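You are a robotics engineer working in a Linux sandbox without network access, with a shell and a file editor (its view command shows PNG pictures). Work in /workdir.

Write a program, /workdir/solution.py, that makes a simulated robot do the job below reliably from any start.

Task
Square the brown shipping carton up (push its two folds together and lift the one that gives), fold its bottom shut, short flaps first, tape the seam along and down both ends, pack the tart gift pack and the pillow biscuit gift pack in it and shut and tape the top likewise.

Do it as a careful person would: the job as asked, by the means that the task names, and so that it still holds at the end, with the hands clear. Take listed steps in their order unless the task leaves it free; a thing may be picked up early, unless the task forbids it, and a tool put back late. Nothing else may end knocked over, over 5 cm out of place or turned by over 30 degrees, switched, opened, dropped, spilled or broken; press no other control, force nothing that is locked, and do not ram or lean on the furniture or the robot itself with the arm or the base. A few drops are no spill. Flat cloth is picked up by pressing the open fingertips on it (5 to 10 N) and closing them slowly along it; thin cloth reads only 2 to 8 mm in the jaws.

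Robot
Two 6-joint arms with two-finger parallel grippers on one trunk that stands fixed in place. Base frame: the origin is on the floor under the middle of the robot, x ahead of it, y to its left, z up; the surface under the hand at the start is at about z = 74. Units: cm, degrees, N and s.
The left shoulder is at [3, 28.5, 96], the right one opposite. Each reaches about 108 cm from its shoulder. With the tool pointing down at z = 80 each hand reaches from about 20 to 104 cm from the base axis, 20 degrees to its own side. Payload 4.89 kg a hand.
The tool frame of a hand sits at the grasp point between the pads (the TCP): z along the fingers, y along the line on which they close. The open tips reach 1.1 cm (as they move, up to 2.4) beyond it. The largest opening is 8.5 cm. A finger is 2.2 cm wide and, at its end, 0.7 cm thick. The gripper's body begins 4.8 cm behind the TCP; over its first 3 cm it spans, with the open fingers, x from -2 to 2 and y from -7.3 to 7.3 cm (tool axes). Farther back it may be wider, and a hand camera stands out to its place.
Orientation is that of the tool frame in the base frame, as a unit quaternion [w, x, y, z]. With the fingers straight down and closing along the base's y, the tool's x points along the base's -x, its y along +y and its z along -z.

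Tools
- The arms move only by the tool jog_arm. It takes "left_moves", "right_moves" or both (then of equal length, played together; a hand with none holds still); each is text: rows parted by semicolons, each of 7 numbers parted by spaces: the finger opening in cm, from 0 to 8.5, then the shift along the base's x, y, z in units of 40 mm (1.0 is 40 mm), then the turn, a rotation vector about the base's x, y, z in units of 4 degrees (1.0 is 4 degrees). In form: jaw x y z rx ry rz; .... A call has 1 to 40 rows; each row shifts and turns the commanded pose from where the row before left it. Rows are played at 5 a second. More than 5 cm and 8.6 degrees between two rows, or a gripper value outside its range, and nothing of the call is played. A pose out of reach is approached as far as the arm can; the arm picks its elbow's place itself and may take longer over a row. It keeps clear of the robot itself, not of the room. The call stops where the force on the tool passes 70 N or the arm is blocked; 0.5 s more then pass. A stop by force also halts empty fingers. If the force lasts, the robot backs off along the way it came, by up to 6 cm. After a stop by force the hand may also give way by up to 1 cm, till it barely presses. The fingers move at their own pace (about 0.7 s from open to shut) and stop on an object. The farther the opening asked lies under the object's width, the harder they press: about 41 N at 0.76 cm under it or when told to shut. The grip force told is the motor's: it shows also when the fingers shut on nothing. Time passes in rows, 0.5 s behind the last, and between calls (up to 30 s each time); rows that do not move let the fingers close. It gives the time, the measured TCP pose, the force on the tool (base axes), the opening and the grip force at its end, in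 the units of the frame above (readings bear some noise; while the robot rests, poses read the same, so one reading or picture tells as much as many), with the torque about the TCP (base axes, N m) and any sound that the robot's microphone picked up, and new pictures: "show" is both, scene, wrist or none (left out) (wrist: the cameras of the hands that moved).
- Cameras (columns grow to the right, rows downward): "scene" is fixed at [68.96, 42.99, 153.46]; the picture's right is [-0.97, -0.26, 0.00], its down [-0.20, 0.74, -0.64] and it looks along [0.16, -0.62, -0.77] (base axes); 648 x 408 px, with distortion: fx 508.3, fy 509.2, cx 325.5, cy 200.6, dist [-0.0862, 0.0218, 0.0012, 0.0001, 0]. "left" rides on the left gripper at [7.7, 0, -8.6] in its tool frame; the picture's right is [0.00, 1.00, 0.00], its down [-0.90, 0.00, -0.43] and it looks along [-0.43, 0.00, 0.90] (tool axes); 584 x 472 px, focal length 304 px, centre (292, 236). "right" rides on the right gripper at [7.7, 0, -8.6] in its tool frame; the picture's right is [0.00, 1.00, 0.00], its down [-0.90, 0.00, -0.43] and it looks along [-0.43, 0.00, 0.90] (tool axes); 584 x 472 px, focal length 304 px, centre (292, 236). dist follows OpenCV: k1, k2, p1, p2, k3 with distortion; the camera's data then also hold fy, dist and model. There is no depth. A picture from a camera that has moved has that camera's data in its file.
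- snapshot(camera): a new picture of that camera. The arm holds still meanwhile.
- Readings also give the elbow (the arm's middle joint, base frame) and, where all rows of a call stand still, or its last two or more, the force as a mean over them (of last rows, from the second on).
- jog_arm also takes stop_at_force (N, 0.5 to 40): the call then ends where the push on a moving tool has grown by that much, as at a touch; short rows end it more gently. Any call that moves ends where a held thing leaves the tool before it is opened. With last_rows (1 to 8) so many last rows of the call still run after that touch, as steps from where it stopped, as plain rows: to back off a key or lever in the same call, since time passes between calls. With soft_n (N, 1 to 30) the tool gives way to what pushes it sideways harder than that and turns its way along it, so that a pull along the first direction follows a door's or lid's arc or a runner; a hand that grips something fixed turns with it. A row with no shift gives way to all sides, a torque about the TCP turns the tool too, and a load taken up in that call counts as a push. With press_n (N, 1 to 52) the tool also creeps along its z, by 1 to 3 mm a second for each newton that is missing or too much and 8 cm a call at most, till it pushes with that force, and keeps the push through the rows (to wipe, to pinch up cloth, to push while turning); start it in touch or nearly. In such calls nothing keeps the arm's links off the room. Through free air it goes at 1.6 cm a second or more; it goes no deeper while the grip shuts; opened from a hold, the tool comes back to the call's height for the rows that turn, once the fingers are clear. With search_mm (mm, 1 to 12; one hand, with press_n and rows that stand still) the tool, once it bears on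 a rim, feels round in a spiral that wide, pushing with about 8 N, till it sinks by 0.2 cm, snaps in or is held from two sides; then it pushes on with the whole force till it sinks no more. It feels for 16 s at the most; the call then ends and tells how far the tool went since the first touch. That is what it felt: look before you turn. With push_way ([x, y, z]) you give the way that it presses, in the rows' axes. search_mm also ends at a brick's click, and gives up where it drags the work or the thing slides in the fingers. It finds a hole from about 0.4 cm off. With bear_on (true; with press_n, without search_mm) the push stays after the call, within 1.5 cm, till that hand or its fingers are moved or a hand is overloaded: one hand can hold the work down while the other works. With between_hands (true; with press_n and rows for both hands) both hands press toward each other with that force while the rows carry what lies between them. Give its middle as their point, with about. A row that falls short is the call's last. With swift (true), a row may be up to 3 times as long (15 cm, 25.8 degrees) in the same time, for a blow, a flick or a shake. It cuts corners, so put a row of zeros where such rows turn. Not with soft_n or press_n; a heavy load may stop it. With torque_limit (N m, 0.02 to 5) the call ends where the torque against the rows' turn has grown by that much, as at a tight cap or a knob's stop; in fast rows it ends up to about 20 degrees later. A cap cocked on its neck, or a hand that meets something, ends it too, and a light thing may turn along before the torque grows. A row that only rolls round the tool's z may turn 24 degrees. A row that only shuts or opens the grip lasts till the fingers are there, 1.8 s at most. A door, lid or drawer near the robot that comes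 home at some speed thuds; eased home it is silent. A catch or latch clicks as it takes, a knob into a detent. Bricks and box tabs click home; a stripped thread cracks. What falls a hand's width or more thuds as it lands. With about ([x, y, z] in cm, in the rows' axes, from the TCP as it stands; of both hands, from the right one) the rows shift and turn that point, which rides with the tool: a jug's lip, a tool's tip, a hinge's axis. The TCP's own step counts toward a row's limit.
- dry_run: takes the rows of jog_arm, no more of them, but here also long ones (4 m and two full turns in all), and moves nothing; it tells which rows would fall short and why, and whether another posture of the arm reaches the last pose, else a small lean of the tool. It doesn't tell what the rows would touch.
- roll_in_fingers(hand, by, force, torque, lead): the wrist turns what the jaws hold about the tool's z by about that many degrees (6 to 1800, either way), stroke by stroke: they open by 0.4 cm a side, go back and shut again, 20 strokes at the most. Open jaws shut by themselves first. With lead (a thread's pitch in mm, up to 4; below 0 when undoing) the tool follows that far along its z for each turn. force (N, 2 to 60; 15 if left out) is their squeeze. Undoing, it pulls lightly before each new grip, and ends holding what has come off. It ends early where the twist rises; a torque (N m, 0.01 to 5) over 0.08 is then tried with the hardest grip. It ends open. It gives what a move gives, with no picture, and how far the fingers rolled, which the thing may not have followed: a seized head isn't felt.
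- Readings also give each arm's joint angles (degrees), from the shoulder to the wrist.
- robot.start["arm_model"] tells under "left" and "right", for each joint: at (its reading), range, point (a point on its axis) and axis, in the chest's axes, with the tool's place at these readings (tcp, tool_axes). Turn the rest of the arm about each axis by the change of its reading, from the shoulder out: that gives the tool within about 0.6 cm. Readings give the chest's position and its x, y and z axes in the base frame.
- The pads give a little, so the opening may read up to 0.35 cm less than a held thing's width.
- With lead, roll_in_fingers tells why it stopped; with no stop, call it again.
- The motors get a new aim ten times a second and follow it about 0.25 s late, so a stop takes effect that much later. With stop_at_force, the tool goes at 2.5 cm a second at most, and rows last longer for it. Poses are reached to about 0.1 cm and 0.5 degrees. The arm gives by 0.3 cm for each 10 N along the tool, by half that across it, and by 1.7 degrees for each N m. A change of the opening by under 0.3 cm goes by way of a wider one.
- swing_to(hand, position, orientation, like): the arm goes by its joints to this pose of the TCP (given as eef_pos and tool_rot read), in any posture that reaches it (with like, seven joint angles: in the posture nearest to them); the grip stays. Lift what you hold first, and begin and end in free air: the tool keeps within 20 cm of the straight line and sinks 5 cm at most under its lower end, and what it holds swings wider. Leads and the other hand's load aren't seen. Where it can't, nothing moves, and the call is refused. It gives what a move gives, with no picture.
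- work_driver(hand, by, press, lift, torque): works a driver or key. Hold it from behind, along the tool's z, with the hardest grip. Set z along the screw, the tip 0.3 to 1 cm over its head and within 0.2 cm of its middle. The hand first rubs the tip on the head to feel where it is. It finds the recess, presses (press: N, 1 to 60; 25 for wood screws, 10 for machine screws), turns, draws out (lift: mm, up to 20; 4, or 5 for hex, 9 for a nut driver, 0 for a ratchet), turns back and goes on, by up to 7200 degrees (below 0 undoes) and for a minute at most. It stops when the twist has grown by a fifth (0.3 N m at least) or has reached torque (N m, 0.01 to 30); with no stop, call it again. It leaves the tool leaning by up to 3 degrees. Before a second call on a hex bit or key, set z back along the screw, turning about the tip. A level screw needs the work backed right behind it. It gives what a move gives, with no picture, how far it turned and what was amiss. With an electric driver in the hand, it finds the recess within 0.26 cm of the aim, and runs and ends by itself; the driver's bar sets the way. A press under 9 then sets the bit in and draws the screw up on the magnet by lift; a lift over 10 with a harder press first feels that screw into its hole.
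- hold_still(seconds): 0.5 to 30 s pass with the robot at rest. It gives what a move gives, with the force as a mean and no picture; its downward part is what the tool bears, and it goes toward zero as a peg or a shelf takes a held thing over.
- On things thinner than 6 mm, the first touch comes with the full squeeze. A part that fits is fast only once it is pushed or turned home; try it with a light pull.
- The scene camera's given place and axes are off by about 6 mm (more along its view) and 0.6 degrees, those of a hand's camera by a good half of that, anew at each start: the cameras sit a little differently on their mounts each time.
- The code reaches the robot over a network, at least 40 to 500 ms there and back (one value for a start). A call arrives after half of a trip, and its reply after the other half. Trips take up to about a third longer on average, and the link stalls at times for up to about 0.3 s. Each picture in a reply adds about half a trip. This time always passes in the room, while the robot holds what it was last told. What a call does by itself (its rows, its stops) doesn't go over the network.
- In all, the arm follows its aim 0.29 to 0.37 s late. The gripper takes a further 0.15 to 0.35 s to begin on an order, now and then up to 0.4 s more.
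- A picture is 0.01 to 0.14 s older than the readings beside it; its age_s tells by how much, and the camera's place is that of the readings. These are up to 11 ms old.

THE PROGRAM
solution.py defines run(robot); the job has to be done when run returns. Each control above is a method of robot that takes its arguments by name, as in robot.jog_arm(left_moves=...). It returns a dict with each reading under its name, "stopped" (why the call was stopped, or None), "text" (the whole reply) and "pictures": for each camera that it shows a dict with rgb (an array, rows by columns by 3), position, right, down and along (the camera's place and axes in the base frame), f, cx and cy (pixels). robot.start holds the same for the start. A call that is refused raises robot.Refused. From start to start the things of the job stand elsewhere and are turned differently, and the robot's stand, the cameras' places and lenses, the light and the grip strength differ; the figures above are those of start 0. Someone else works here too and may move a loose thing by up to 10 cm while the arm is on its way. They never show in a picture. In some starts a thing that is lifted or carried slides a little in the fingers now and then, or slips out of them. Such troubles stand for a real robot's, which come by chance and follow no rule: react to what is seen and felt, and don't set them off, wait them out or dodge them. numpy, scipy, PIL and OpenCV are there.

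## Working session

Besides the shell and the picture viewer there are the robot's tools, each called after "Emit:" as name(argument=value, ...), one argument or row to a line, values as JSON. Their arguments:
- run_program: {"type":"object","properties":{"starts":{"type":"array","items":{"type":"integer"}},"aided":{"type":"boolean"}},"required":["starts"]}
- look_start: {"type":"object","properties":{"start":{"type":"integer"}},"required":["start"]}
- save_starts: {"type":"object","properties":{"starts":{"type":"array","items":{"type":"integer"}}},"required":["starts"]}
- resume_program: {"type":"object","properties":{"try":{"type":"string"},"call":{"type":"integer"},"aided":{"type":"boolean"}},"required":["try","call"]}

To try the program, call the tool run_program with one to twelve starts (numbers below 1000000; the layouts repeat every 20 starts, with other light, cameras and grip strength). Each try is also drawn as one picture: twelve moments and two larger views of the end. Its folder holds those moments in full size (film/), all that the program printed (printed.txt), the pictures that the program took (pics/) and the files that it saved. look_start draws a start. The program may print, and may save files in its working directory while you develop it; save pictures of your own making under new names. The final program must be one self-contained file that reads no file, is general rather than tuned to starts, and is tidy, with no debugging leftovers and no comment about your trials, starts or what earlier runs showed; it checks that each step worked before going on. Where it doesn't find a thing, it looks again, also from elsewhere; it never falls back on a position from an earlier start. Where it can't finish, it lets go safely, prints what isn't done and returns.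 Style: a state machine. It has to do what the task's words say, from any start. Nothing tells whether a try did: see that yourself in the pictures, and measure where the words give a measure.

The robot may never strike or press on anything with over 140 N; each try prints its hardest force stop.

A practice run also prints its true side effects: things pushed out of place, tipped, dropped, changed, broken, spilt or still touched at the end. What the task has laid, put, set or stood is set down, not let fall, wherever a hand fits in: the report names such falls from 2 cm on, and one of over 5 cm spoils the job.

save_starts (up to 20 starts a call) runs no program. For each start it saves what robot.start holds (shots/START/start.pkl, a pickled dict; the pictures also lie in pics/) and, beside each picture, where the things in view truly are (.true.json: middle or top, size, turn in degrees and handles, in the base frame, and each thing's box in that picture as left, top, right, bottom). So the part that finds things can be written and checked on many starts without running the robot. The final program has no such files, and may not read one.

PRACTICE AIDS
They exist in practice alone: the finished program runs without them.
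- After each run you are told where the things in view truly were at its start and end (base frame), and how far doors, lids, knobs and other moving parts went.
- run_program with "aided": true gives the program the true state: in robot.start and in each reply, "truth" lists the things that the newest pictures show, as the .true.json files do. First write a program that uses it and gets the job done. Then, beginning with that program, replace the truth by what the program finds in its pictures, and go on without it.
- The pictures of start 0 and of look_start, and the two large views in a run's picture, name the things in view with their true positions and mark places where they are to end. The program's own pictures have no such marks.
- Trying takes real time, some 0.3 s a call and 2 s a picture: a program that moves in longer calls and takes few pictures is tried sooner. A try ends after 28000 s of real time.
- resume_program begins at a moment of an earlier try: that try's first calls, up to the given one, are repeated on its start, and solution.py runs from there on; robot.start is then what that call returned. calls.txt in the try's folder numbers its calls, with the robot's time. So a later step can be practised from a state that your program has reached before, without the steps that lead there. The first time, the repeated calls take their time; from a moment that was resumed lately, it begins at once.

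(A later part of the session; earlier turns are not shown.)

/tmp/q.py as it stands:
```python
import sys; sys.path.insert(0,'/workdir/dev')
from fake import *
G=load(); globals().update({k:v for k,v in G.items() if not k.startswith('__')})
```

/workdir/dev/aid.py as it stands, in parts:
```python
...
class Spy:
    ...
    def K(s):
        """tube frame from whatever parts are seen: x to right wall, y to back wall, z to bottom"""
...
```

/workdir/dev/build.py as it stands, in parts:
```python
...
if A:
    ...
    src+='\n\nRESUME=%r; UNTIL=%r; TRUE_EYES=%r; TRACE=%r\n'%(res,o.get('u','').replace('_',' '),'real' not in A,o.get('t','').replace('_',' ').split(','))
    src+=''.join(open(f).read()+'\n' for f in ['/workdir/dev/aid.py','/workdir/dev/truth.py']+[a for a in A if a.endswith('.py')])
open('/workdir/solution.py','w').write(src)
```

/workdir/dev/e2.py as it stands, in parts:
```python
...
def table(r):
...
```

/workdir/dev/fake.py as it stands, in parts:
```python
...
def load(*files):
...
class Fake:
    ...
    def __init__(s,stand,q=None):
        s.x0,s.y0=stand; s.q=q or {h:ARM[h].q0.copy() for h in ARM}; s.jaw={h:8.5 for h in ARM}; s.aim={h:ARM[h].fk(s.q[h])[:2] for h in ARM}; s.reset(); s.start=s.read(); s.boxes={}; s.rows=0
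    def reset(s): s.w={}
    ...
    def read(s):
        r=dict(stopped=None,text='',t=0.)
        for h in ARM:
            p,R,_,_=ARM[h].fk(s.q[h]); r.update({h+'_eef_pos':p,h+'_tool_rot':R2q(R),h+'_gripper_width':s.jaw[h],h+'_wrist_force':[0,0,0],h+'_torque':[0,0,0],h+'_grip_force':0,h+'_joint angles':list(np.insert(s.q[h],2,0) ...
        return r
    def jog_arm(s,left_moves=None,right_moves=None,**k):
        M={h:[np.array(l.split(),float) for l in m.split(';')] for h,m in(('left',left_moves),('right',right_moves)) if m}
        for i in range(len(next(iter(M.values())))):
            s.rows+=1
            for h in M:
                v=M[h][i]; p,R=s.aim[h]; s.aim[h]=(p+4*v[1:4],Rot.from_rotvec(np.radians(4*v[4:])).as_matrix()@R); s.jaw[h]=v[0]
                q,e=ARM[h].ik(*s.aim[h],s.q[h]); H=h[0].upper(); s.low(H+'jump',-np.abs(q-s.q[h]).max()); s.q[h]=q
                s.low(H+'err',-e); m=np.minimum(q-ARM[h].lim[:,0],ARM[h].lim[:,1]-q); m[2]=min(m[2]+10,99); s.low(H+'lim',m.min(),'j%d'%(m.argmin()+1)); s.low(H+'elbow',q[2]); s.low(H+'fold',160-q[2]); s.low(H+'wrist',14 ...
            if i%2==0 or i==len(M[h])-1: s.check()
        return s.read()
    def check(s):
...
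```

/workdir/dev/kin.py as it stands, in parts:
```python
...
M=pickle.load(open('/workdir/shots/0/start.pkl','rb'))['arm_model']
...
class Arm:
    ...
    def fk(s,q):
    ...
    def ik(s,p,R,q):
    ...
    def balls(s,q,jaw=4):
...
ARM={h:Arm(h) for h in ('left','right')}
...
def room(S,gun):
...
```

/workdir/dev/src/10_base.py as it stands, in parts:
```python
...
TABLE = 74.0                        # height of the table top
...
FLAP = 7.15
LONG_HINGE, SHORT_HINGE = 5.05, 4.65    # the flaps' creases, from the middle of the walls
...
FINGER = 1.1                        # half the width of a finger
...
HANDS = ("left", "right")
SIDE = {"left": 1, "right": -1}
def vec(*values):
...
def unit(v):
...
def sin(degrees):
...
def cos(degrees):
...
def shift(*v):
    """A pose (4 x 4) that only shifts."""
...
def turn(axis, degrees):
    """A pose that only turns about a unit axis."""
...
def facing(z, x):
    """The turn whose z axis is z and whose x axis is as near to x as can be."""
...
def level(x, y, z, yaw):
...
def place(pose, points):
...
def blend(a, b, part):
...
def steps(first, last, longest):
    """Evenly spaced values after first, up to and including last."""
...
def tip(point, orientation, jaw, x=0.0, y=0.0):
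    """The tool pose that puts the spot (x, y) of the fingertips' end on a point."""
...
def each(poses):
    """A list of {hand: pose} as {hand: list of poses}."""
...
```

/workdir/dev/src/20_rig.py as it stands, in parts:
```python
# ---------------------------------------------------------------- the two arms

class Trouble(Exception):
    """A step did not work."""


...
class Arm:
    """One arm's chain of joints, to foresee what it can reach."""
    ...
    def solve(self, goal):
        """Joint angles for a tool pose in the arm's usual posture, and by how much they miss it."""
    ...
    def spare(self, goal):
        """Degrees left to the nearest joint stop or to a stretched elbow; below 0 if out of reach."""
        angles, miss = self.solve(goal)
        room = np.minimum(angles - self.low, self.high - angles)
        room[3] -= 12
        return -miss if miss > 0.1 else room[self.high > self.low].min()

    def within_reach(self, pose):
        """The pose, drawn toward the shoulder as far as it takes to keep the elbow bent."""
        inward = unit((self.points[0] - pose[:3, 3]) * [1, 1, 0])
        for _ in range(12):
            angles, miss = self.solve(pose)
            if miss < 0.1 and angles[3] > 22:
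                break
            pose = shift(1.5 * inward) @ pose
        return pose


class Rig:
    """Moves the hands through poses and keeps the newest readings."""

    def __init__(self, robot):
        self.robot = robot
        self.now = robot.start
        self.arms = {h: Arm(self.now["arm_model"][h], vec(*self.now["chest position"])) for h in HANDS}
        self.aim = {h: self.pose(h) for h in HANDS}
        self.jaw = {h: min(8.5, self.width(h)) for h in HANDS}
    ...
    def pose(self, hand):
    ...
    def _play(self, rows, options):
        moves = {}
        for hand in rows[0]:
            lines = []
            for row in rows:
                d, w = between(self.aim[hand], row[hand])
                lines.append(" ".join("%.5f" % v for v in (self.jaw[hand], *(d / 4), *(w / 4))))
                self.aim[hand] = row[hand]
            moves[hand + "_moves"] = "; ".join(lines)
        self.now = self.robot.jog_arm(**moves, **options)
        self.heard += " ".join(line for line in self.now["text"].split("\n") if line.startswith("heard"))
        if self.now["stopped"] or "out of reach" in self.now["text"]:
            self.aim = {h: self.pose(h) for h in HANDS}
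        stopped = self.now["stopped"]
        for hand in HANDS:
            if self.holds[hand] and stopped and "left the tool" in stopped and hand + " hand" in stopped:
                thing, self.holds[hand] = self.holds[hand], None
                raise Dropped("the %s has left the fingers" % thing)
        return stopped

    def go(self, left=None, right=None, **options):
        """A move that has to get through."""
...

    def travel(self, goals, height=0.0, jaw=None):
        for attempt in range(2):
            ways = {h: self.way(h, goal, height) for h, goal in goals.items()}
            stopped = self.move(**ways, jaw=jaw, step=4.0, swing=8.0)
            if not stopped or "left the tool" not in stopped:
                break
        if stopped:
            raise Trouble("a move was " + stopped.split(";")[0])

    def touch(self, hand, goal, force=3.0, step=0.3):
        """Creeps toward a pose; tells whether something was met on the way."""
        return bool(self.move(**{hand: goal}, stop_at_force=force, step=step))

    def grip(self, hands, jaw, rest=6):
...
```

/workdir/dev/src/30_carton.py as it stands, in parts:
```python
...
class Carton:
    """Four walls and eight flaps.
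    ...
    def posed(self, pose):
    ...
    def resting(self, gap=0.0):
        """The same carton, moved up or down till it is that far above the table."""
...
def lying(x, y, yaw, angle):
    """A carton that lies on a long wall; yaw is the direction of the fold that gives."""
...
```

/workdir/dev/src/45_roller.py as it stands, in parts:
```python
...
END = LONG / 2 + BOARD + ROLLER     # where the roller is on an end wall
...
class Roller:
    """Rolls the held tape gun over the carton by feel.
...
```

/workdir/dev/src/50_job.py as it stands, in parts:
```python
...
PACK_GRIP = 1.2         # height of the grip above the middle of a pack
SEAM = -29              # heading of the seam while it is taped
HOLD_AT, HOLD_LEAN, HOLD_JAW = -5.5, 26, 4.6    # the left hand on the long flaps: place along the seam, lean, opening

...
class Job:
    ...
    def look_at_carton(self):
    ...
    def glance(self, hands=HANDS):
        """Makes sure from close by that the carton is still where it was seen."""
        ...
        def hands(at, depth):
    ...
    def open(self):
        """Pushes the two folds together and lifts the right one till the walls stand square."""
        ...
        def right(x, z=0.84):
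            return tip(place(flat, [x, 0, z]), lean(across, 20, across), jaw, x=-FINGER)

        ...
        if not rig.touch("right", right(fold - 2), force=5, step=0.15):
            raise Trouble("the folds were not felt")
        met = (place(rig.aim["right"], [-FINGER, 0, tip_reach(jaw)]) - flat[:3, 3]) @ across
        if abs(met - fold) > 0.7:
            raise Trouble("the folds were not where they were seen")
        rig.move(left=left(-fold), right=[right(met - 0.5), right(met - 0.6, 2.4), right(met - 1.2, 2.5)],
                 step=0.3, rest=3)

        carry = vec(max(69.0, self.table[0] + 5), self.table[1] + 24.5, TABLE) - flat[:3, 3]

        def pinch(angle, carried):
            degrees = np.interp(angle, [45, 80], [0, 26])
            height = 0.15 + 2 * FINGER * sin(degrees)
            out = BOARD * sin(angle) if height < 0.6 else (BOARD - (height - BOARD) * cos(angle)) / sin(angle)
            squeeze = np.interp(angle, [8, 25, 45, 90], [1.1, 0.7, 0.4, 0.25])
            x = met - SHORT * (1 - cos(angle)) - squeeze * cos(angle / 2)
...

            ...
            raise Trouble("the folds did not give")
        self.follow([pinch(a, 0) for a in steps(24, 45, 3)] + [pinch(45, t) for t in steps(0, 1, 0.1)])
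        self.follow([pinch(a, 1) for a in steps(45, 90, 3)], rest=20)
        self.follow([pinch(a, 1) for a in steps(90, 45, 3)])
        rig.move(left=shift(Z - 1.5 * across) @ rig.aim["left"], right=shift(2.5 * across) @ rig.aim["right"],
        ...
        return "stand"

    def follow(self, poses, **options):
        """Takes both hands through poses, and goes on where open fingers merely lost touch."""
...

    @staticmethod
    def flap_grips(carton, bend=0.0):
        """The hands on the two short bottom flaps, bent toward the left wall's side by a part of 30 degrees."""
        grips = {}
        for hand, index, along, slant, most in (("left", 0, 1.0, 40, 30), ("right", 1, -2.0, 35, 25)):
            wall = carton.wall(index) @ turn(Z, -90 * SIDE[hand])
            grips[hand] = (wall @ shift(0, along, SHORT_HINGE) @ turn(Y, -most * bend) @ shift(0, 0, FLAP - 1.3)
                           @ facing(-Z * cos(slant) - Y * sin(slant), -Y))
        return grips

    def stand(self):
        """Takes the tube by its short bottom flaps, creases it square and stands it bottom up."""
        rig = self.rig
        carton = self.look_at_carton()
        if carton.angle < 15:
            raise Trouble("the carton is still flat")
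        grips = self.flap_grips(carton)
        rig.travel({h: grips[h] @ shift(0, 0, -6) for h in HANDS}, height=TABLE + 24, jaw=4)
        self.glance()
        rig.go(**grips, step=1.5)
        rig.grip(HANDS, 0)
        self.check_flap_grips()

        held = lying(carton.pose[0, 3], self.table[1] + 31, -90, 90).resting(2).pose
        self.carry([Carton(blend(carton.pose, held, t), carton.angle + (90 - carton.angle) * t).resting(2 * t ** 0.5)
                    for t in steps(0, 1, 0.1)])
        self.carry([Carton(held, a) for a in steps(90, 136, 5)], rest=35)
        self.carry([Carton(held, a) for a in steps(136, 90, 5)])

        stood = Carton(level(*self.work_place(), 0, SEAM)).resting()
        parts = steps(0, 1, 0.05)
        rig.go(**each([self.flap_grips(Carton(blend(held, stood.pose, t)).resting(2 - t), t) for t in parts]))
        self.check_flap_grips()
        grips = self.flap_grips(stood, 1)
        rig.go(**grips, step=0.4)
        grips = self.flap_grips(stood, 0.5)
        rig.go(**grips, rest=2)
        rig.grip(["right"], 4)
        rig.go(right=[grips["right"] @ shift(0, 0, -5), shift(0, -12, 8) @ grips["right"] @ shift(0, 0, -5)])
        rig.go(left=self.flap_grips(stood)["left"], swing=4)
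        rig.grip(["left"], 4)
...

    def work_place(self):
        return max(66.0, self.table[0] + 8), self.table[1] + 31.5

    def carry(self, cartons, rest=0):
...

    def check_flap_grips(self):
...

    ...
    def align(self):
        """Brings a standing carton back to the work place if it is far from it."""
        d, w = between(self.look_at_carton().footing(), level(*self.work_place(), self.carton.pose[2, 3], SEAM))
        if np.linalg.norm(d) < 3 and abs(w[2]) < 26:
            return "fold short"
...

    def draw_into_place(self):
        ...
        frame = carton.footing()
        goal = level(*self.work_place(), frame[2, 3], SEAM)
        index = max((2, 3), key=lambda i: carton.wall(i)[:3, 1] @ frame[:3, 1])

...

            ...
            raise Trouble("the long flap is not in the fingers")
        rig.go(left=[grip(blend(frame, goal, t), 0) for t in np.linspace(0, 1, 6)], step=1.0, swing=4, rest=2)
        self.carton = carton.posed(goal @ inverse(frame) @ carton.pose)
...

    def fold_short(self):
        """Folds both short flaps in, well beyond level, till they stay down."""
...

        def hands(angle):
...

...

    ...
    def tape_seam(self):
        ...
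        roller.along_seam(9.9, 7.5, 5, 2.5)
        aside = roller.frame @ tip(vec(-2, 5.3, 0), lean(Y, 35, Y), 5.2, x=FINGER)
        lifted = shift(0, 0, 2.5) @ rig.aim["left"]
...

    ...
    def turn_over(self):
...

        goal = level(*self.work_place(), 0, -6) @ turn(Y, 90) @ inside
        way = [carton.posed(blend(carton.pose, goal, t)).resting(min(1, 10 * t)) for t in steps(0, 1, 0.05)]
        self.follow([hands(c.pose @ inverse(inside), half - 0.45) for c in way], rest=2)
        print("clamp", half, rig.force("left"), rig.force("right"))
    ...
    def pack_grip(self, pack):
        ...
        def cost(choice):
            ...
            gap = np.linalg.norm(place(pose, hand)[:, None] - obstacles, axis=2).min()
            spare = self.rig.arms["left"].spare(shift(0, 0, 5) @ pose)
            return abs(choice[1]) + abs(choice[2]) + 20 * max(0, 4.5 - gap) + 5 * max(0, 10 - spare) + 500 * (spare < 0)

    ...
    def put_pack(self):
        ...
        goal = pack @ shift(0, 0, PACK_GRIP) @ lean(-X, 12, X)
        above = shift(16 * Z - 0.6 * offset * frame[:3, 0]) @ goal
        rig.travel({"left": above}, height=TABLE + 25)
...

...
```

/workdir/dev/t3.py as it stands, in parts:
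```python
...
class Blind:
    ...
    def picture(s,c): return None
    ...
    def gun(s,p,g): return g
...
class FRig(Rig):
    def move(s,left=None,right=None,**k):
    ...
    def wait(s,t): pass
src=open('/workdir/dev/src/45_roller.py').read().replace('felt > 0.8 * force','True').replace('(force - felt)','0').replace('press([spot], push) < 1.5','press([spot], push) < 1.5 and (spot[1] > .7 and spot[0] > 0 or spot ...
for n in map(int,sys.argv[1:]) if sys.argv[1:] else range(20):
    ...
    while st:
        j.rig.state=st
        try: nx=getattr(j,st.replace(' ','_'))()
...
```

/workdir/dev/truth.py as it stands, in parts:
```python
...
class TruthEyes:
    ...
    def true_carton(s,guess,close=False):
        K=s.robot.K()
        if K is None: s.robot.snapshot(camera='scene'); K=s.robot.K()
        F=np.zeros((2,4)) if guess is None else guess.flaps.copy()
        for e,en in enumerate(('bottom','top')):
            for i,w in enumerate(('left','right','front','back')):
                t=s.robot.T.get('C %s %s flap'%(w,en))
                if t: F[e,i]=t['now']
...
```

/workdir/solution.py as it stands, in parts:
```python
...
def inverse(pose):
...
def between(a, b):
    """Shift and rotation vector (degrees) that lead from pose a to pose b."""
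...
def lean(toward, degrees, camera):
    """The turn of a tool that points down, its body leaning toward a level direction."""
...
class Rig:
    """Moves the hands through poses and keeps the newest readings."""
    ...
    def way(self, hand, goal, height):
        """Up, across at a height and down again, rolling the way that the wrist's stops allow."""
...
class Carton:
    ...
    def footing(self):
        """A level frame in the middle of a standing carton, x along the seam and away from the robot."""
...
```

```bash
cd /workdir/dev; python3 - <<'E'
import json,numpy as np
for n in range(20):
    T={}
    for c in('scene','left','right'):
        for t in json.load(open(f'/workdir/shots/{n}/pics/000_{c}.true.json'))['things']: T[t['name']]=t
    g=T['blue tape gun']['centre']; x0,y0=g[0]-15.3,g[1]; l=T.get('carton leaflet')
    f=lambda t:'(%.0f,%.0f,%.0f)'%(t['centre'][0]-x0,t['centre'][1]-y0,t['yaw'])
    print(n,round(x0),y0,'leaf',l and f(l),'tart',f(T['tart gift pack']),'pil',f(T['pillow biscuit gift pack']), l['size'] if l and n<3 else '')
E
```

```text
0 64 -49.5 leaf None tart (8,50,172) pil (30,50,-11) 
1 59 -44.5 leaf None tart (16,54,-145) pil (31,55,-37) 
2 49 -54.5 leaf (51,28,-90) tart (10,54,1) pil (28,54,-107) [42.0, 19.3, 26.5]
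3 64 -44.5 leaf None tart (12,50,11) pil (29,53,-1) 
4 64 -44.5 leaf None tart (17,57,10) pil (34,50,177) 
5 64 -54.5 leaf None tart (7,54,73) pil (25,53,69) 
6 54 -39.5 leaf None tart (8,53,-120) pil (32,53,132) 
7 54 -44.5 leaf (46,21,-98) tart (14,54,105) pil (34,50,-4) 
8 49 -44.5 leaf (50,27,-97) tart (10,53,-1) pil (28,53,-154) 
9 64 -49.5 leaf None tart (11,57,-178) pil (33,56,119) 
10 64 -54.5 leaf None tart (8,53,-90) pil (29,56,173) 
11 49 -39.5 leaf (51,21,-79) tart (10,55,84) pil (34,53,75) 
12 59 -39.5 leaf None tart (6,52,125) pil (32,54,-8) 
13 59 -49.5 leaf None tart (12,56,141) pil (37,54,25) 
14 64 -44.5 leaf None tart (10,54,-20) pil (28,54,128) 
15 54 -39.5 leaf None tart (17,56,-14) pil (33,49,25) 
16 64 -44.5 leaf None tart (6,54,93) pil (29,55,161) 
17 59 -49.5 leaf None tart (9,53,-22) pil (28,53,105) 
18 54 -44.5 leaf None tart (8,53,-37) pil (33,53,117) 
19 59 -44.5 leaf None tart (14,55,12) pil (32,55,178) 
```

```bash
cd /workdir/dev; python3 - <<'E'
s=open('src/50_job.py').read()
a=s.index('    @staticmethod\n    def flap_grips'); b=s.index('    def work_place')
new='''    @staticmethod
    def flap_grips(carton, bends=(22, 0)):
        """The hands on the two short bottom flaps, each bent by some degrees toward the left wall's side."""
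        grips = {}
        for index, (hand, along, slant) in enumerate((("left", 1.0, 40), ("right", -2.0, 38))):
            wall = carton.wall(index) @ turn(Z, -90 * SIDE[hand])
            grips[hand] = (wall @ shift(0, along, SHORT_HINGE) @ turn(Y, -bends[index]) @ shift(0, 0, FLAP - 1.3)
                           @ facing(-Z * cos(slant) - Y * sin(slant), -Y))
        return grips

    def stand(self):
        """Takes the tube by its short bottom flaps, creases it square and stands it bottom up."""
        rig = self.rig
        carton = self.look_at_carton()
        if carton.angle < 15:
            raise Trouble("the carton is still flat")
        grips = self.flap_grips(carton)
        astride = {"left": shift(-1.8 * carton.wall(0)[:3, 1]) @ grips["left"], "right": grips["right"]}
        rig.travel({h: astride[h] @ shift(0, 0, -5.5) for h in HANDS}, height=TABLE + 22, jaw=4.6)
        self.glance()
        rig.go(**astride, step=1.5)
        rig.grip(["right"], 0)
        rig.go(left=grips["left"], step=0.6)
        rig.grip(["left"], 0)
        self.check_flap_grips()

        held = lying(carton.pose[0, 3], self.table[1] + 31, -90, 90).resting(2).pose
        self.carry([Carton(blend(carton.pose, held, t), carton.angle + (90 - carton.angle) * t).resting(2 * t ** 0.5)
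                    for t in steps(0, 1, 0.1)])
        self.carry([Carton(held, a) for a in steps(90, 136, 5)], rest=35)
        self.carry([Carton(held, a) for a in steps(136, 90, 5)])

        stood = Carton(level(*self.work_place(), 0, SEAM)).resting()
        rig.go(**each([self.flap_grips(Carton(blend(held, stood.pose, t)).resting(2 - t), (22 + 8 * t, 25 * t))
                       for t in steps(0, 1, 0.05)]))
        self.check_flap_grips()
        rig.go(**self.flap_grips(stood, (30, 25)), step=0.4)
        grips = self.flap_grips(stood, (15, 12))
        rig.go(**grips, rest=2)
        rig.grip(["right"], 4)
        rig.go(right=[grips["right"] @ shift(0, 0, -5), shift(0, -12, 8) @ grips["right"] @ shift(0, 0, -5)])
        rig.go(left=self.flap_grips(stood, (-6, 0))["left"], swing=4)
        rig.grip(["left"], 4)
        rig.go(left=rig.aim["left"] @ shift(0, 0, -8))
        self.carton = stood
        return "align"

'''
s=s[:a]+new+s[b:]
s=s.replace("max(69.0, self.table[0] + 5)","max(71.0, self.table[0] + 5)")
open('src/50_job.py','w').write(s)

s=open('src/20_rig.py').read()
s=s.replace('''        room = np.minimum(angles - self.low, self.high - angles)
        room[3] -= 12
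''','''        room = np.minimum(angles - self.low, self.high - angles)
        room[3] = min(angles[3] - 14, FOLDED_ELBOW - angles[3])
        room[5] = FOLDED_WRIST - angles[5]
''').replace('''class Trouble(Exception):''','''FOLDED_ELBOW, FOLDED_WRIST = 158, 148     # beyond these angles an arm meets itself


class Trouble(Exception):''').replace("# ---------------------------------------------------------------- the two arms\n\n","# ---------------------------------------------------------------- the two arms\n\n")
s=s.replace('''        if self.now["stopped"] or "out of reach" in self.now["text"]:
            self.aim = {h: self.pose(h) for h in HANDS}
        stopped = self.now["stopped"]
''','''        stopped = self.now["stopped"] or ("out of reach" if "out of reach" in self.now["text"] else None)
        if stopped:
            self.aim = {h: self.pose(h) for h in HANDS}
''')
open('src/20_rig.py','w').write(s)

t=open('truth.py').read()
t=t.replace("""        if K is None: s.robot.snapshot(camera='scene'); K=s.robot.K()
""","""        if K is None: s.robot.snapshot(camera='scene'); K=s.robot.K()
        if K is None and (guess is None or guess.angle<10):
            c=s.robot.T.get('C') or s.robot.ever['brown shipping carton']; m=place(level(*c['centre'],c['yaw']),[7,0,0]); K=lying(m[0],m[1],c['yaw'],2).pose; s.robot.ang=2
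        if K is None: print('carton unseen'); return guess
""")
open('truth.py','w').write(t)

s=open('fake.py').read()
s=s.replace("            if i%2==0 or i==len(M[h])-1: s.check()","""            if i%2==0 or i==len(M[h])-1: s.check()
            if i%3==2 or i==len(M[h])-1: s.keys.append((getattr(s,'state',''),dict(s.aim),dict(s.jaw)))""").replace("s.rows=0","s.rows=0; s.keys=[]")
open('fake.py','w').write(s)
s=open('t3.py').read()
s=s.replace("j.rig.state=st","j.rig.state=st; f.state=st+str(j.end)")+"    pickle.dump(f.keys,open('/workdir/dev/keys_%d.pkl'%n,'wb'))\n"
s=s.replace("(spot[1] > .7 and spot[0] > 0 or spot[0] < -11.4)","(spot[1] > .5 and spot[0] > 0 or -12 < spot[0] < -11.4)")
open('t3.py','w').write(s)
E
(python3 t3.py 0 2 5 > /tmp/o1 &  python3 t3.py 11 12 19 > /tmp/o2; wait); cat /tmp/o1 /tmp/o2
```

```text
layout 0
   tape far end0: Rerr -1.4, Relbow 2.0
layout 2
   stand0: Rtable 0.8
layout 5
   tape far end0: Rerr -7.8, Relbow 2.0
   put pack1: Lelbow 10.4
layout 11
   stand0: Rtable 0.8
   take pack1: Lleaf -2.0
layout 12
   open0: Rwall 0.7
   stand0: Rtable 0.8
   take pack1: Lleaf 0.9
layout 19
   stand0: Rtable 0.8
   take pack1: Lleaf 0.5
```

```bash
cd /workdir/dev; cat > /tmp/a.py <<'E'
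exec(open('/tmp/q.py').read())
np.set_printoptions(precision=0,suppress=True,linewidth=200)
AR={h:Arm(kin.M[h],vec(0,0,96)) for h in HANDS}
spots=[(END+.6,2.8,0),(END+.8,-1,-10),(END+.8,-5,-30),(END-.6,-5,-30),(END-.6,-1,-30),(END-.6,1.5,-30),(9.9,1.9,-10),(-9,1.4,66),(-END,-5,66),(-END-9,-2,30)]
for x0,y0 in ((64,-54.5),(64,-39.5),(59,-54.5),(49,-54.5),(49,-39.5)):
  for seam in (-24,-29,-36,-43):
    for end in (0,1):
        c=Carton(level(max(66,x0+8),y0+31.5,0,seam)).resting(); 
        if end: c=c.posed(shift(0,0,-6.9)@c.pose)
        r=Roller(None,c); J=[AR['right'].solve(r.hand(*s)) for s in spots]
        w=min(room(ARM['right'].balls(np.delete(j[0],2),2),(x0+15.3,y0))['wall'] for j in J)
        if end==0: print(x0,y0,seam,np.array([j[0][3] if j[1]<.1 else -j[1] for j in J]),'j5',np.array([j[0][5] for j in J[-3:]]),'wall',w,end=' | ')
        else: print(np.array([j[0][3] if j[1]<.1 else -j[1] for j in J[4:]]),w)
E
python3 /tmp/a.py
```

```text
64 -54.5 -24 [ 60.  47. -14.  -7. -14. -18.  51. 147. 149. 138.] j5 [84. 88. 67.] wall 6.2 | [ -2.  -7.  60. 148. 147. 144.] 6.4
64 -54.5 -29 [ 65.  55.   9.  23.   8.  -5.  57. 142. 143. 135.] j5 [ 96. 100.  76.] wall 5.0 | [ 28.  24.  65. 143. 142. 141.] 5.0
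64 -54.5 -36 [ 72.  64.  37.  42.  37.  33.  66. 134. 135. 130.] j5 [110. 114.  88.] wall 3.2 | [ 45.  43.  73. 135. 133. 135.] 3.2
64 -54.5 -43 [ 78.  72.  52.  56.  52.  49.  73. 126. 126. 124.] j5 [121. 125.  98.] wall 2.0 | [ 59.  57.  80. 127. 125. 128.] 2.0
64 -39.5 -24 [ 59.  48.  -6.  10.  -6. -11.  51. 128. 129. 123.] j5 [106. 110.  86.] wall 4.5 | [ 19.  12.  59. 128. 127. 128.] 4.6
64 -39.5 -29 [ 64.  56.  26.  33.  26.  20.  58. 122. 122. 119.] j5 [115. 118.  93.] wall 2.9 | [ 36.  33.  65. 122. 121. 124.] 2.9
64 -39.5 -36 [ 70.  64.  46.  50.  45.  42.  66. 113. 113. 112.] j5 [125. 128. 102.] wall 1.0 | [ 52.  50.  73. 114. 112. 116.] 1.0
64 -39.5 -43 [ 76.  72.  60.  62.  59.  56.  73. 104. 104. 105.] j5 [134. 136. 109.] wall -0.5 | [ 64.  63.  80. 105. 103. 109.] -0.5
59 -54.5 -24 [ 72.  61.  27.  34.  27.  20.  64. 152. 154. 143.] j5 [88. 93. 69.] wall 6.7 | [ 38.  35.  71. 153. 152. 150.] 6.7
59 -54.5 -29 [ 76.  67.  40.  45.  40.  35.  69. 147. 148. 140.] j5 [100. 105.  79.] wall 5.2 | [ 48.  46.  77. 148. 146. 146.] 5.2
59 -54.5 -36 [ 82.  75.  54.  58.  53.  50.  76. 139. 139. 134.] j5 [115. 119.  91.] wall 3.5 | [ 60.  58.  83. 139. 137. 140.] 3.5
59 -54.5 -43 [ 87.  82.  66.  69.  65.  62.  83. 131. 130. 128.] j5 [126. 130. 101.] wall 2.3 | [ 71.  69.  89. 131. 129. 133.] 2.3
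49 -54.5 -24 [ 74.  64.  32.  38.  32.  27.  66. 153. 155. 143.] j5 [88. 94. 69.] wall 6.7 | [ 42.  39.  74. 154. 153. 151.] 6.7
49 -54.5 -29 [ 78.  69.  44.  48.  43.  39.  71. 148. 149. 140.] j5 [101. 106.  79.] wall 5.2 | [ 51.  49.  79. 148. 147. 147.] 5.2
49 -54.5 -36 [ 84.  77.  57.  60.  56.  53.  78. 140. 140. 135.] j5 [116. 120.  91.] wall 3.6 | [ 63.  61.  85. 140. 138. 141.] 3.6
49 -54.5 -43 [ 89.  84.  68.  71.  67.  65.  85. 131. 131. 129.] j5 [127. 131. 102.] wall 2.4 | [ 73.  71.  91. 132. 130. 134.] 2.4
49 -39.5 -24 [ 73.  65.  40.  45.  40.  36.  67. 132. 133. 128.] j5 [112. 116.  90.] wall 4.7 | [ 48.  45.  74. 133. 131. 133.] 4.7
49 -39.5 -29 [ 77.  70.  51.  54.  50.  47.  72. 126. 126. 124.] j5 [120. 124.  97.] wall 3.0 | [ 57.  55.  79. 127. 125. 128.] 3.0
49 -39.5 -36 [ 82.  78.  63.  66.  63.  60.  79. 118. 117. 117.] j5 [130. 133. 106.] wall 1.1 | [ 68.  67.  85. 118. 116. 121.] 1.1
49 -39.5 -43 [ 88.  85.  74.  77.  73.  71.  85. 109. 108. 110.] j5 [138. 141. 113.] wall -0.3 | [ 79.  77.  91. 110. 107. 114.] -0.3
```

```bash
cd /workdir/dev; python3 - <<'E'
s=open('src/50_job.py').read()
s=s.replace("SEAM = -29              # heading of the seam while it is taped\n","")
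s=s.replace('''    def work_place(self):
        return max(66.0, self.table[0] + 8), self.table[1] + 31.5
''','''    def work_place(self, height=0.0, yaw=None):
        """Where the carton is shut: turned the more, the harder its far end is to reach with the tape gun."""
        x, y = max(66.0, self.table[0] + 8), self.table[1] + 31.5
        return level(x, y, height, -27 - 0.6 * (x - 66) + 0.4 * (y + 8) if yaw is None else yaw)
''')
s=s.replace("Carton(level(*self.work_place(), 0, SEAM))","Carton(self.work_place())")
s=s.replace("level(*self.work_place(), self.carton.pose[2, 3], SEAM)","self.work_place(self.carton.pose[2, 3])")
s=s.replace("level(*self.work_place(), frame[2, 3], SEAM)","self.work_place(frame[2, 3])")
s=s.replace("level(*self.work_place(), 0, -6)","self.work_place(yaw=-6)")
s=s.replace("abs(w[2]) < 26","abs(w[2]) < 36")
old=s[s.index("        rig.go(left=[grip(blend(frame, goal, t), 0)"):s.index("    def fold_short")]
s=s.replace(old,'''        aim = goal
        for _ in range(3):
            rig.go(left=[grip(blend(frame, aim, t), 0) for t in np.linspace(0, 1, 6)], step=1.0, swing=4, rest=2)
            guess = carton.posed(goal @ inverse(carton.footing()) @ carton.pose)
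            guess.flaps[self.end, index] = 0
            self.carton = self.eyes.carton([self.eyes.picture(h) for h in HANDS], guess)
            d, w = between(self.carton.footing(), goal)
            if np.linalg.norm(d) < 1.2 and abs(w[2]) < 2.5:
                return
            frame, aim = aim, shift(d * min(1, 2 / np.linalg.norm(d))) @ aim @ turn(Z, np.clip(w[2], -8, 8))

''')
open('src/50_job.py','w').write(s)
E
cat > x5.py <<'E'
def run(robot):
    import re,glob
    rig=Rig(robot); out=open('dry.txt','w')
    rig.travel({'left':shift(62,18,112)@lean(X,0,-X),'right':shift(62,-35,112)@lean(X,0,-X)},height=112)
    for n in LAYOUTS:
        keys=KEYS[n]; chunks=[]
        for st,aim,jaw in keys:
            P={}
            for h in HANDS: P[h]=shift(aim[h][0]); P[h][:3,:3]=aim[h][1]
            if not chunks or chunks[-1][0]!=st or len(chunks[-1][1])>=32: chunks.append((st,[]))
            chunks[-1][1].append((P,jaw))
        for st,seq in chunks:
          for off in OFFS:
            mv={}
            for h in HANDS:
                w=[shift(*off,0)@P[h] for P,_ in seq]; lead=rig.way(h,w[0],105); at=rig.aim[h]; L=[]
                for p,j in zip(lead+w[1:],[seq[0][1][h]]*6+[j[h] for _,j in seq[1:]]):
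                    d,r=between(at,p); at=p; L.append(' '.join('%.4f'%v for v in (j,*(d/4),*(r/4))))
                mv[h+'_moves']='; '.join(L)
            try: t=robot.dry_run(**mv)['text']
            except robot.Refused as e: t='REF '+str(e)
            if 'short' in t or 'REF' in t: out.write('%d %s %s n%d %s\n'%(n,st,off,len(seq)+5,re.sub(r'; no clear.*|; another.*|would fall short|the arm would','',t).replace('\n',' | ')[:260])); out.flush()
E
(python3 t3.py 2 5 > /tmp/o1 &  python3 t3.py 11 12 3 > /tmp/o2; wait); cat /tmp/o1 /tmp/o2
cat > mkkeys.py <<'E'
import pickle,sys,base64,zlib
L=list(map(int,sys.argv[1:]))
K={n:[(s,{h:(a[h][0].round(3).tolist(),a[h][1].round(6).tolist()) for h in a},{h:float(v) for h,v in j.items()}) for s,a,j in pickle.load(open('/workdir/dev/keys_%d.pkl'%n,'rb'))] for n in L}
open('/workdir/dev/keys.py','w').write("import base64,zlib\nLAYOUTS=%r; OFFS=[(-1.5,-1.5),(1.5,-1.5),(-1.5,1.5)]\nKEYS=pickle.loads(zlib.decompress(base64.b64decode(%r)))\n"%(L,base64.b64encode(zlib.compress(pickle.dumps(K)))))
print({n:len(k) for n,k in K.items()})
E
python3 mkkeys.py 2 5 11 3; python3 build.py dev keys.py x5.py; ls -la ../solution.py
```

```text
layout 2
   stand0: Rtable 0.8
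layout 5
   tape seam0: Lerr -2.5, Lelbow 2.0
   tape near end0: Lerr -5.5, Lelbow 2.0
   put pack1: Lelbow 10.4
layout 11
   stand0: Rtable 0.8
   take pack1: Lleaf -2.0
layout 12
   open0: Rwall 0.7
   stand0: Rtable 0.8
   take pack1: Lleaf 0.9
layout 3
   stand0: Rerr -7.0, Relbow 2.0
{2: 804, 5: 832, 11: 798, 3: 811}
-rw-r--r-- 1 agent agent 316762 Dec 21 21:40 ../solution.py
```

Emit:
run_program(
  starts=[15],
  aided=true,
)

```text
start 15: the program ran to its end; ended at 198 s after 460 calls; force stops 0; side effects: none; picture: runs/028_start15/film.png
truly, at the start (base frame, cm): brown shipping carton middle [63.1, -1.3, 74.2], turned -87.0 degrees; tart gift pack middle [71.2, 16.2, 75.9], turned -14.0 degrees; brown shipping carton inside top [58.7, -1.5, 81.3], turned -87.0 degrees; pillow biscuit gift pack middle [86.6, 9.4, 75.9], turned 25.0 degrees; blue tape gun middle [69.3, -39.5, 76.9], turned 2.0 degrees; brown shipping carton back wall middle [63.9, -15.3, 75.1], turned to 178.0 degrees (shut 90.0, open 0.0); brown shipping carton back top flap middle [72.5, -14.8, 75.1], turned to 0.0 degrees (shut 90.0, open 0.0); brown shipping carton back bottom flap middle [55.3, -15.7, 75.1], turned to 0.0 degrees (shut 90.0, open 0.0); brown shipping carton front top flap middle [71.8, -0.8, 74.2], turned to 0.0 degrees (shut 90.0, open 0.0); brown shipping carton front bottom flap middle [54.5, -1.8, 74.2], turned to 0.0 degrees (shut 90.0, open 0.0); brown shipping carton left wall middle [63.0, 1.7, 74.8], turned to 2.0 degrees (shut 90.0, open 0.0); brown shipping carton left top flap middle [71.2, 2.1, 74.8], turned to 0.0 degrees (shut 90.0, open 0.0); brown shipping carton left bottom flap middle [54.8, 1.3, 74.8], turned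 to 0.0 degrees (shut 90.0, open 0.0)
truly, at the end (base frame, cm): brown shipping carton middle [63.1, -1.3, 74.2], turned -87.0 degrees; tart gift pack middle [71.2, 16.2, 75.9], turned -14.0 degrees; brown shipping carton inside top [58.7, -1.5, 81.3], turned -87.0 degrees; pillow biscuit gift pack middle [86.6, 9.4, 75.9], turned 25.0 degrees; blue tape gun middle [69.3, -39.5, 76.9], turned 2.0 degrees; brown shipping carton left wall middle [63.0, 1.7, 74.8], turned to 2.0 degrees (shut 90.0, open 0.0); brown shipping carton right wall middle [64.1, -18.3, 74.4], turned to 2.0 degrees (shut 90.0, open 0.0); brown shipping carton left bottom flap middle [54.8, 1.3, 74.8], turned to 0.0 degrees (shut 90.0, open 0.0); brown shipping carton right bottom flap middle [55.8, -18.7, 74.4], turned to -0.0 degrees (shut 90.0, open 0.0); brown shipping carton left top flap middle [71.2, 2.1, 74.8], turned to 0.0 degrees (shut 90.0, open 0.0); brown shipping carton back wall middle [63.9, -15.3, 75.1], turned to 178.0 degrees (shut 90.0, open 0.0); brown shipping carton back bottom flap middle [55.3, -15.7, 75.1], turned to 0.0 degrees (shut 90.0, open 0.0); brown shipping carton front bottom flap middle [54.5, -1.8, 74.2], turned to 0.0 degrees (shut 90.0, open 0.0); brown shipping carton front top flap middle [71.8, -0.8, 74.2], turned to 0.0 degrees (shut 90.0, open 0.0); brown shipping carton back top flap middle [72.5, -14.8, 75.1], turned to 0.0 degrees (shut 90.0, open 0.0)
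truly, parts that move: brown shipping carton back wall turns from 90 (shut) to 0 (open) degrees: 178 at the start, 178 to 178 on the way, 178 at the end; brown shipping carton back top flap turns from 90 (shut) to 0 (open) degrees: 0 at the start, 0 to 0 on the way, 0 at the end; brown shipping carton back bottom flap turns from 90 (shut) to 0 (open) degrees: 0 at the start, 0 to 0 on the way, 0 at the end; brown shipping carton front top flap turns from 90 (shut) to 0 (open) degrees: 0 at the start, 0 to 0 on the way, 0 at the end; brown shipping carton front bottom flap turns from 90 (shut) to 0 (open) degrees: 0 at the start, 0 to 0 on the way, 0 at the end; brown shipping carton left wall turns from 90 (shut) to 0 (open) degrees: 2 at the start, 2 to 2 on the way, 2 at the end; brown shipping carton left top flap turns from 90 (shut) to 0 (open) degrees: 0 at the start, 0 to 0 on the way, 0 at the end; brown shipping carton left bottom flap turns from 90 (shut) to 0 (open) degrees: 0 at the start, 0 to 0 on the way, 0 at the end
```

```bash
cd /workdir/runs; wc -l 028*/dry.txt; cut -c1-250 028*/dry.txt | head -70
```

```text
10 028_start15/dry.txt
5 stand0 (1.5, -1.5) n7 left hand : row 7 (row 7: joint 3 at its end (1 is at the shoulder); short by 0.8 cm and 0.0 degrees
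5 tape seam0 (1.5, -1.5) n37 left hand : row 26, 27, 28, 29, 30, 31, 32, 33, 34, 35, 36, 37 (row 26: joint 3 at its end (1 is at the shoulder); short by 0.6 cm and 7.0 degrees
5 tape seam0 (1.5, -1.5) n31 left hand : row 6, 7, 8, 9, 10, 11, 12, 13, 14, 15, 16, 17, 18, 19, 20, 21, 22, 23, 24, 25, 26, 27, 28, 29, 30, 31 (row 6: joint 3 at its end (1 is at the shoulder); short by 4.8 cm and 0.0 degrees
5 tape near end0 (1.5, -1.5) n33 left hand : row 6, 7, 8, 9, 10, 11, 12, 13, 14, 15, 16, 17, 18, 19, 20, 21, 22, 23, 24, 25, 26, 27, 28, 29, 30, 31, 32, 33 (row 6: joint 3 at its end (1 is at the shoulder); short by 4.8 cm and 0.0 degrees
5 take pack1 (1.5, -1.5) n32 left hand : row 23 (row 23: joint 3 at its end (1 is at the shoulder); short by 1.2 cm and 0.0 degrees
5 put pack1 (1.5, -1.5) n32 left hand : row 7, 8, 17, 31, 32 (row 7: joint 3 at its end (1 is at the shoulder); short by 1.2 cm and 1.0 degrees
5 tape seam1 (1.5, -1.5) n37 left hand : row 27, 28, 29, 30, 31, 35 (row 27: joint 3 at its end (1 is at the shoulder); short by 0.7 cm and 1.0 degrees
5 tape near end1 (1.5, -1.5) n33 left hand : row 32, 33 (row 32: joint 3 at its end (1 is at the shoulder); short by 3.1 cm and 0.0 degrees
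3 stand0 (1.5, -1.5) n37 right hand : row 31 (row 31: joint 3 at its end (1 is at the shoulder); short by 1.4 cm and 0.0 degrees
3 put pack1 (1.5, -1.5) n33 left hand : row 9 (row 9: joint 3 at its end (1 is at the shoulder); short by 1.3 cm and 12.0 degrees
```

```bash
cd /workdir/dev; python3 - <<'E'
s=open('src/50_job.py').read()
s=s.replace("tip(vec(-2, 5.3, 0), lean(Y, 35, Y), 5.2, x=FINGER)","tip(vec(-2, 5.3, 0), lean(Y - 0.35 * X, 35, Y - 0.35 * X), 5.2, x=FINGER)")
s=s.replace('''    def work_place(self, height=0.0, yaw=None):
        """Where the carton is shut: turned the more, the harder its far end is to reach with the tape gun."""
        x, y = max(66.0, self.table[0] + 8), self.table[1] + 31.5
        return level(x, y, height, -27 - 0.6 * (x - 66) + 0.4 * (y + 8) if yaw is None else yaw)
''','''    def work_place(self, height=0.0):
        """Where the carton is taped: turned the more, the harder its far end is to reach with the gun."""
        x, y = max(66.0, self.table[0] + 8), self.table[1] + 31.5
        return level(x, y, height, -27 - 0.6 * (x - 66) + 0.4 * (y + 8))

    def near_place(self, yaw):
        """Where the carton is stood up and packed."""
        return level(max(66.0, self.table[0] + 5), self.table[1] + 31.5, 0, yaw)
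''')
s=s.replace("self.work_place(yaw=-6)","self.near_place(-6)").replace("Carton(self.work_place())","Carton(self.near_place(-29))")
s=s.replace("np.linalg.norm(d) < 3 and abs(w[2]) < 36","np.linalg.norm(d) < 4.5 and abs(w[2]) < 36").replace('("right", -2.0, 38)','("right", -2.0, 36)')
open('src/50_job.py','w').write(s)
s=open('fake.py').read()
s=s.replace("q,e=ARM[h].ik(*s.aim[h],s.q[h])","q,e=ARM[h].ik(s.aim[h][0]+OFF,s.aim[h][1],s.q[h])").replace("STANDS=","import os; OFF=np.array(eval(os.environ.get('OFF','0,0,0')),float)\nSTANDS=")
s=s.replace("p,R,_,_=ARM[h].fk(s.q[h]); r.update({h+'_eef_pos':p,","p,R,_,_=ARM[h].fk(s.q[h]); r.update({h+'_eef_pos':p-(OFF if hasattr(s,'rows') else 0),")
open('fake.py','w').write(s)
E
export OFF=1.5,-1,0; (python3 t3.py 10 5 > /tmp/o1 &  python3 t3.py 12 3 > /tmp/o2; wait); cat /tmp/o1 /tmp/o2
```

```text
layout 10
   take pack1: Lelbow 11.0
   put pack1: Lelbow 4.7
layout 5
   take pack1: Lerr -1.1, Lelbow 2.0
   put pack1: Lerr -4.1, Lelbow 2.0
layout 12
   open0: Rwall -0.2
   stand0: Rtable 0.7
   take pack1: Lleaf -0.4
layout 3
   open0: Rwall 0.6
   take pack1: Lelbow 12.7
   put pack1: Lelbow 9.9
```

```bash
cd /workdir/dev; python3 - <<'E'
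s=open('src/20_rig.py').read()
a=s.index('    def within_reach'); b=s.index('class Rig')
s=s[:a]+'''    def within_reach(self, pose):
        """The pose, leant and then drawn toward the shoulder as far as it takes to keep the elbow bent."""
        inward = unit((self.points[0] - pose[:3, 3]) * [1, 1, 0])
        for count in range(18):
            angles, miss = self.solve(pose)
            if miss < 0.1 and angles[3] > 25:
                break
            if count < 6:
                pose = shift(pose[:3, 3]) @ turn(np.cross(Z, inward), 4) @ shift(-pose[:3, 3]) @ pose
            else:
                pose = shift(1.5 * inward) @ pose
        return pose


'''+s[b:]
open('src/20_rig.py','w').write(s)
s=open('src/50_job.py').read()
s=s.replace("above = shift(16 * Z - 0.6 * offset * frame[:3, 0]) @ goal",'above = rig.arms["left"].within_reach(shift(16 * Z - 0.6 * offset * frame[:3, 0]) @ goal)')
open('src/50_job.py','w').write(s)
E
cat > /tmp/a.py <<'E'
exec(open('/tmp/q.py').read())
AR=Arm(kin.M['right'],vec(0,0,96))
for x in (54,64,71):
  for d,deg in ((vec(0,-1,0),20),(vec(0,-1,0),15),(vec(.5,-1,0),22),(vec(-.5,-1,0),22)):
    p=tip((x,-39.5+24.5-18.3,75),lean(d,deg,-Y),5,x=-FINGER)
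    o=[]
    for up in (0,7,14):
        B=ARM['right'].balls(np.delete(AR.solve(shift(0,0,up)@p)[0],2),5); i=(B[:,1]-B[:,3]).argmin(); o.append('%.1f(%d at x%.0f z%.0f)'%(B[i,1]-B[i,3]+60,B[i,4],B[i,0],B[i,2]))
    print(x,d,deg,o)
E
python3 /tmp/a.py
export OFF=1.5,-1,0; (python3 t3.py 10  > /tmp/o1 &  python3 t3.py 5 > /tmp/o2; wait); cat /tmp/o1 /tmp/o2
```

```text
54 [ 0. -1.  0.] 20 ['1.4(2 at x40 z100)', '1.4(2 at x40 z107)', '1.4(2 at x40 z114)']
54 [ 0. -1.  0.] 15 ['3.0(2 at x40 z101)', '3.0(2 at x41 z108)', '3.0(2 at x40 z115)']
54 [ 0.5 -1.   0. ] 22 ['1.1(2 at x45 z102)', '1.1(2 at x45 z109)', '1.1(2 at x45 z116)']
54 [-0.5 -1.   0. ] 22 ['2.0(2 at x35 z98)', '2.0(2 at x35 z105)', '2.0(2 at x35 z113)']
64 [ 0. -1.  0.] 20 ['0.7(2 at x51 z100)', '0.7(2 at x51 z107)', '0.7(2 at x51 z114)']
64 [ 0. -1.  0.] 15 ['2.3(2 at x51 z101)', '2.4(2 at x51 z108)', '2.3(2 at x51 z115)']
64 [ 0.5 -1.   0. ] 22 ['0.5(2 at x55 z102)', '0.5(2 at x55 z109)', '0.5(2 at x55 z116)']
64 [-0.5 -1.   0. ] 22 ['1.1(2 at x46 z98)', '1.1(2 at x46 z105)', '1.1(2 at x46 z112)']
71 [ 0. -1.  0.] 20 ['0.3(2 at x58 z100)', '0.3(2 at x58 z107)', '0.3(2 at x58 z114)']
71 [ 0. -1.  0.] 15 ['2.0(2 at x58 z101)', '2.0(2 at x58 z108)', '2.0(2 at x58 z115)']
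71 [ 0.5 -1.   0. ] 22 ['0.2(2 at x63 z101)', '0.2(2 at x63 z108)', '0.2(2 at x63 z115)']
71 [-0.5 -1.   0. ] 22 ['0.7(2 at x53 z98)', '0.7(2 at x53 z105)', '0.7(2 at x53 z112)']
layout 10
   take pack1: Lelbow 13.3
   put pack1: Lelbow 9.2
layout 5
   take pack1: Lerr -1.1, Lelbow 2.0
   put pack1: Lelbow 9.1
```

```bash
cd /workdir/dev; python3 - <<'E'
s=open('src/20_rig.py').read()
a=s.index('    def travel('); b=s.index('    def touch(')
s=s[:a]+'''    def follow(self, ways, **options):
        """Goes through {hand: poses}; goes on where empty fingers lost touch or a pose on the way was out of reach."""
        for _ in range(5):
            stopped = self.move(**ways, **options)
            if not stopped:
                return
            if "left the tool" not in stopped and "out of reach" not in stopped:
                break
            gaps = sum(np.array([np.linalg.norm((p - self.aim[h]) * [20, 20, 20, 1]) for p in way]) for h, way in ways.items())
            first = min(int(np.argmin(gaps)) + ("out of reach" in stopped), len(gaps) - 1)
            ways = {h: way[first:] for h, way in ways.items()}
        raise Trouble("a move was " + stopped.split(";")[0])

    def travel(self, goals, height=0.0, jaw=None):
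        self.follow({h: self.way(h, goal, height) for h, goal in goals.items()}, jaw=jaw, step=4.0, swing=8.0)

'''+s[b:]
open('src/20_rig.py','w').write(s)
s=open('src/50_job.py').read()
a=s.index('    def follow(self, poses'); b=s.index('    @staticmethod\n    def flap_grips')
s=s[:a]+s[b:]
s=s.replace("self.follow([pinch(a, 0) for a in steps(24, 45, 3)] + [pinch(45, t) for t in steps(0, 1, 0.1)])","rig.follow(each([pinch(a, 0) for a in steps(24, 45, 3)] + [pinch(45, t) for t in steps(0, 1, 0.1)]))")
s=s.replace("self.follow([pinch(a, 1) for a in steps(45, 90, 3)], rest=20)","rig.follow(each([pinch(a, 1) for a in steps(45, 90, 3)]), rest=20)")
s=s.replace("self.follow([pinch(a, 1) for a in steps(90, 45, 3)])","rig.follow(each([pinch(a, 1) for a in steps(90, 45, 3)]))")
s=s.replace("self.follow([hands(c.pose @ inverse(inside), half - 0.45) for c in way], rest=2)","rig.follow(each([hands(c.pose @ inverse(inside), half - 0.45) for c in way]), rest=2)")
s=s.replace("lean(across, 20, across)","lean(across, 18, across)")
s=s.replace('spare(shift(0, 0, 5) @ pose)','spare(shift(0, 0, 7) @ pose)')
open('src/50_job.py','w').write(s)
E
python3 t3.py 5; python3 build.py dev
```

```text
layout 5
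```

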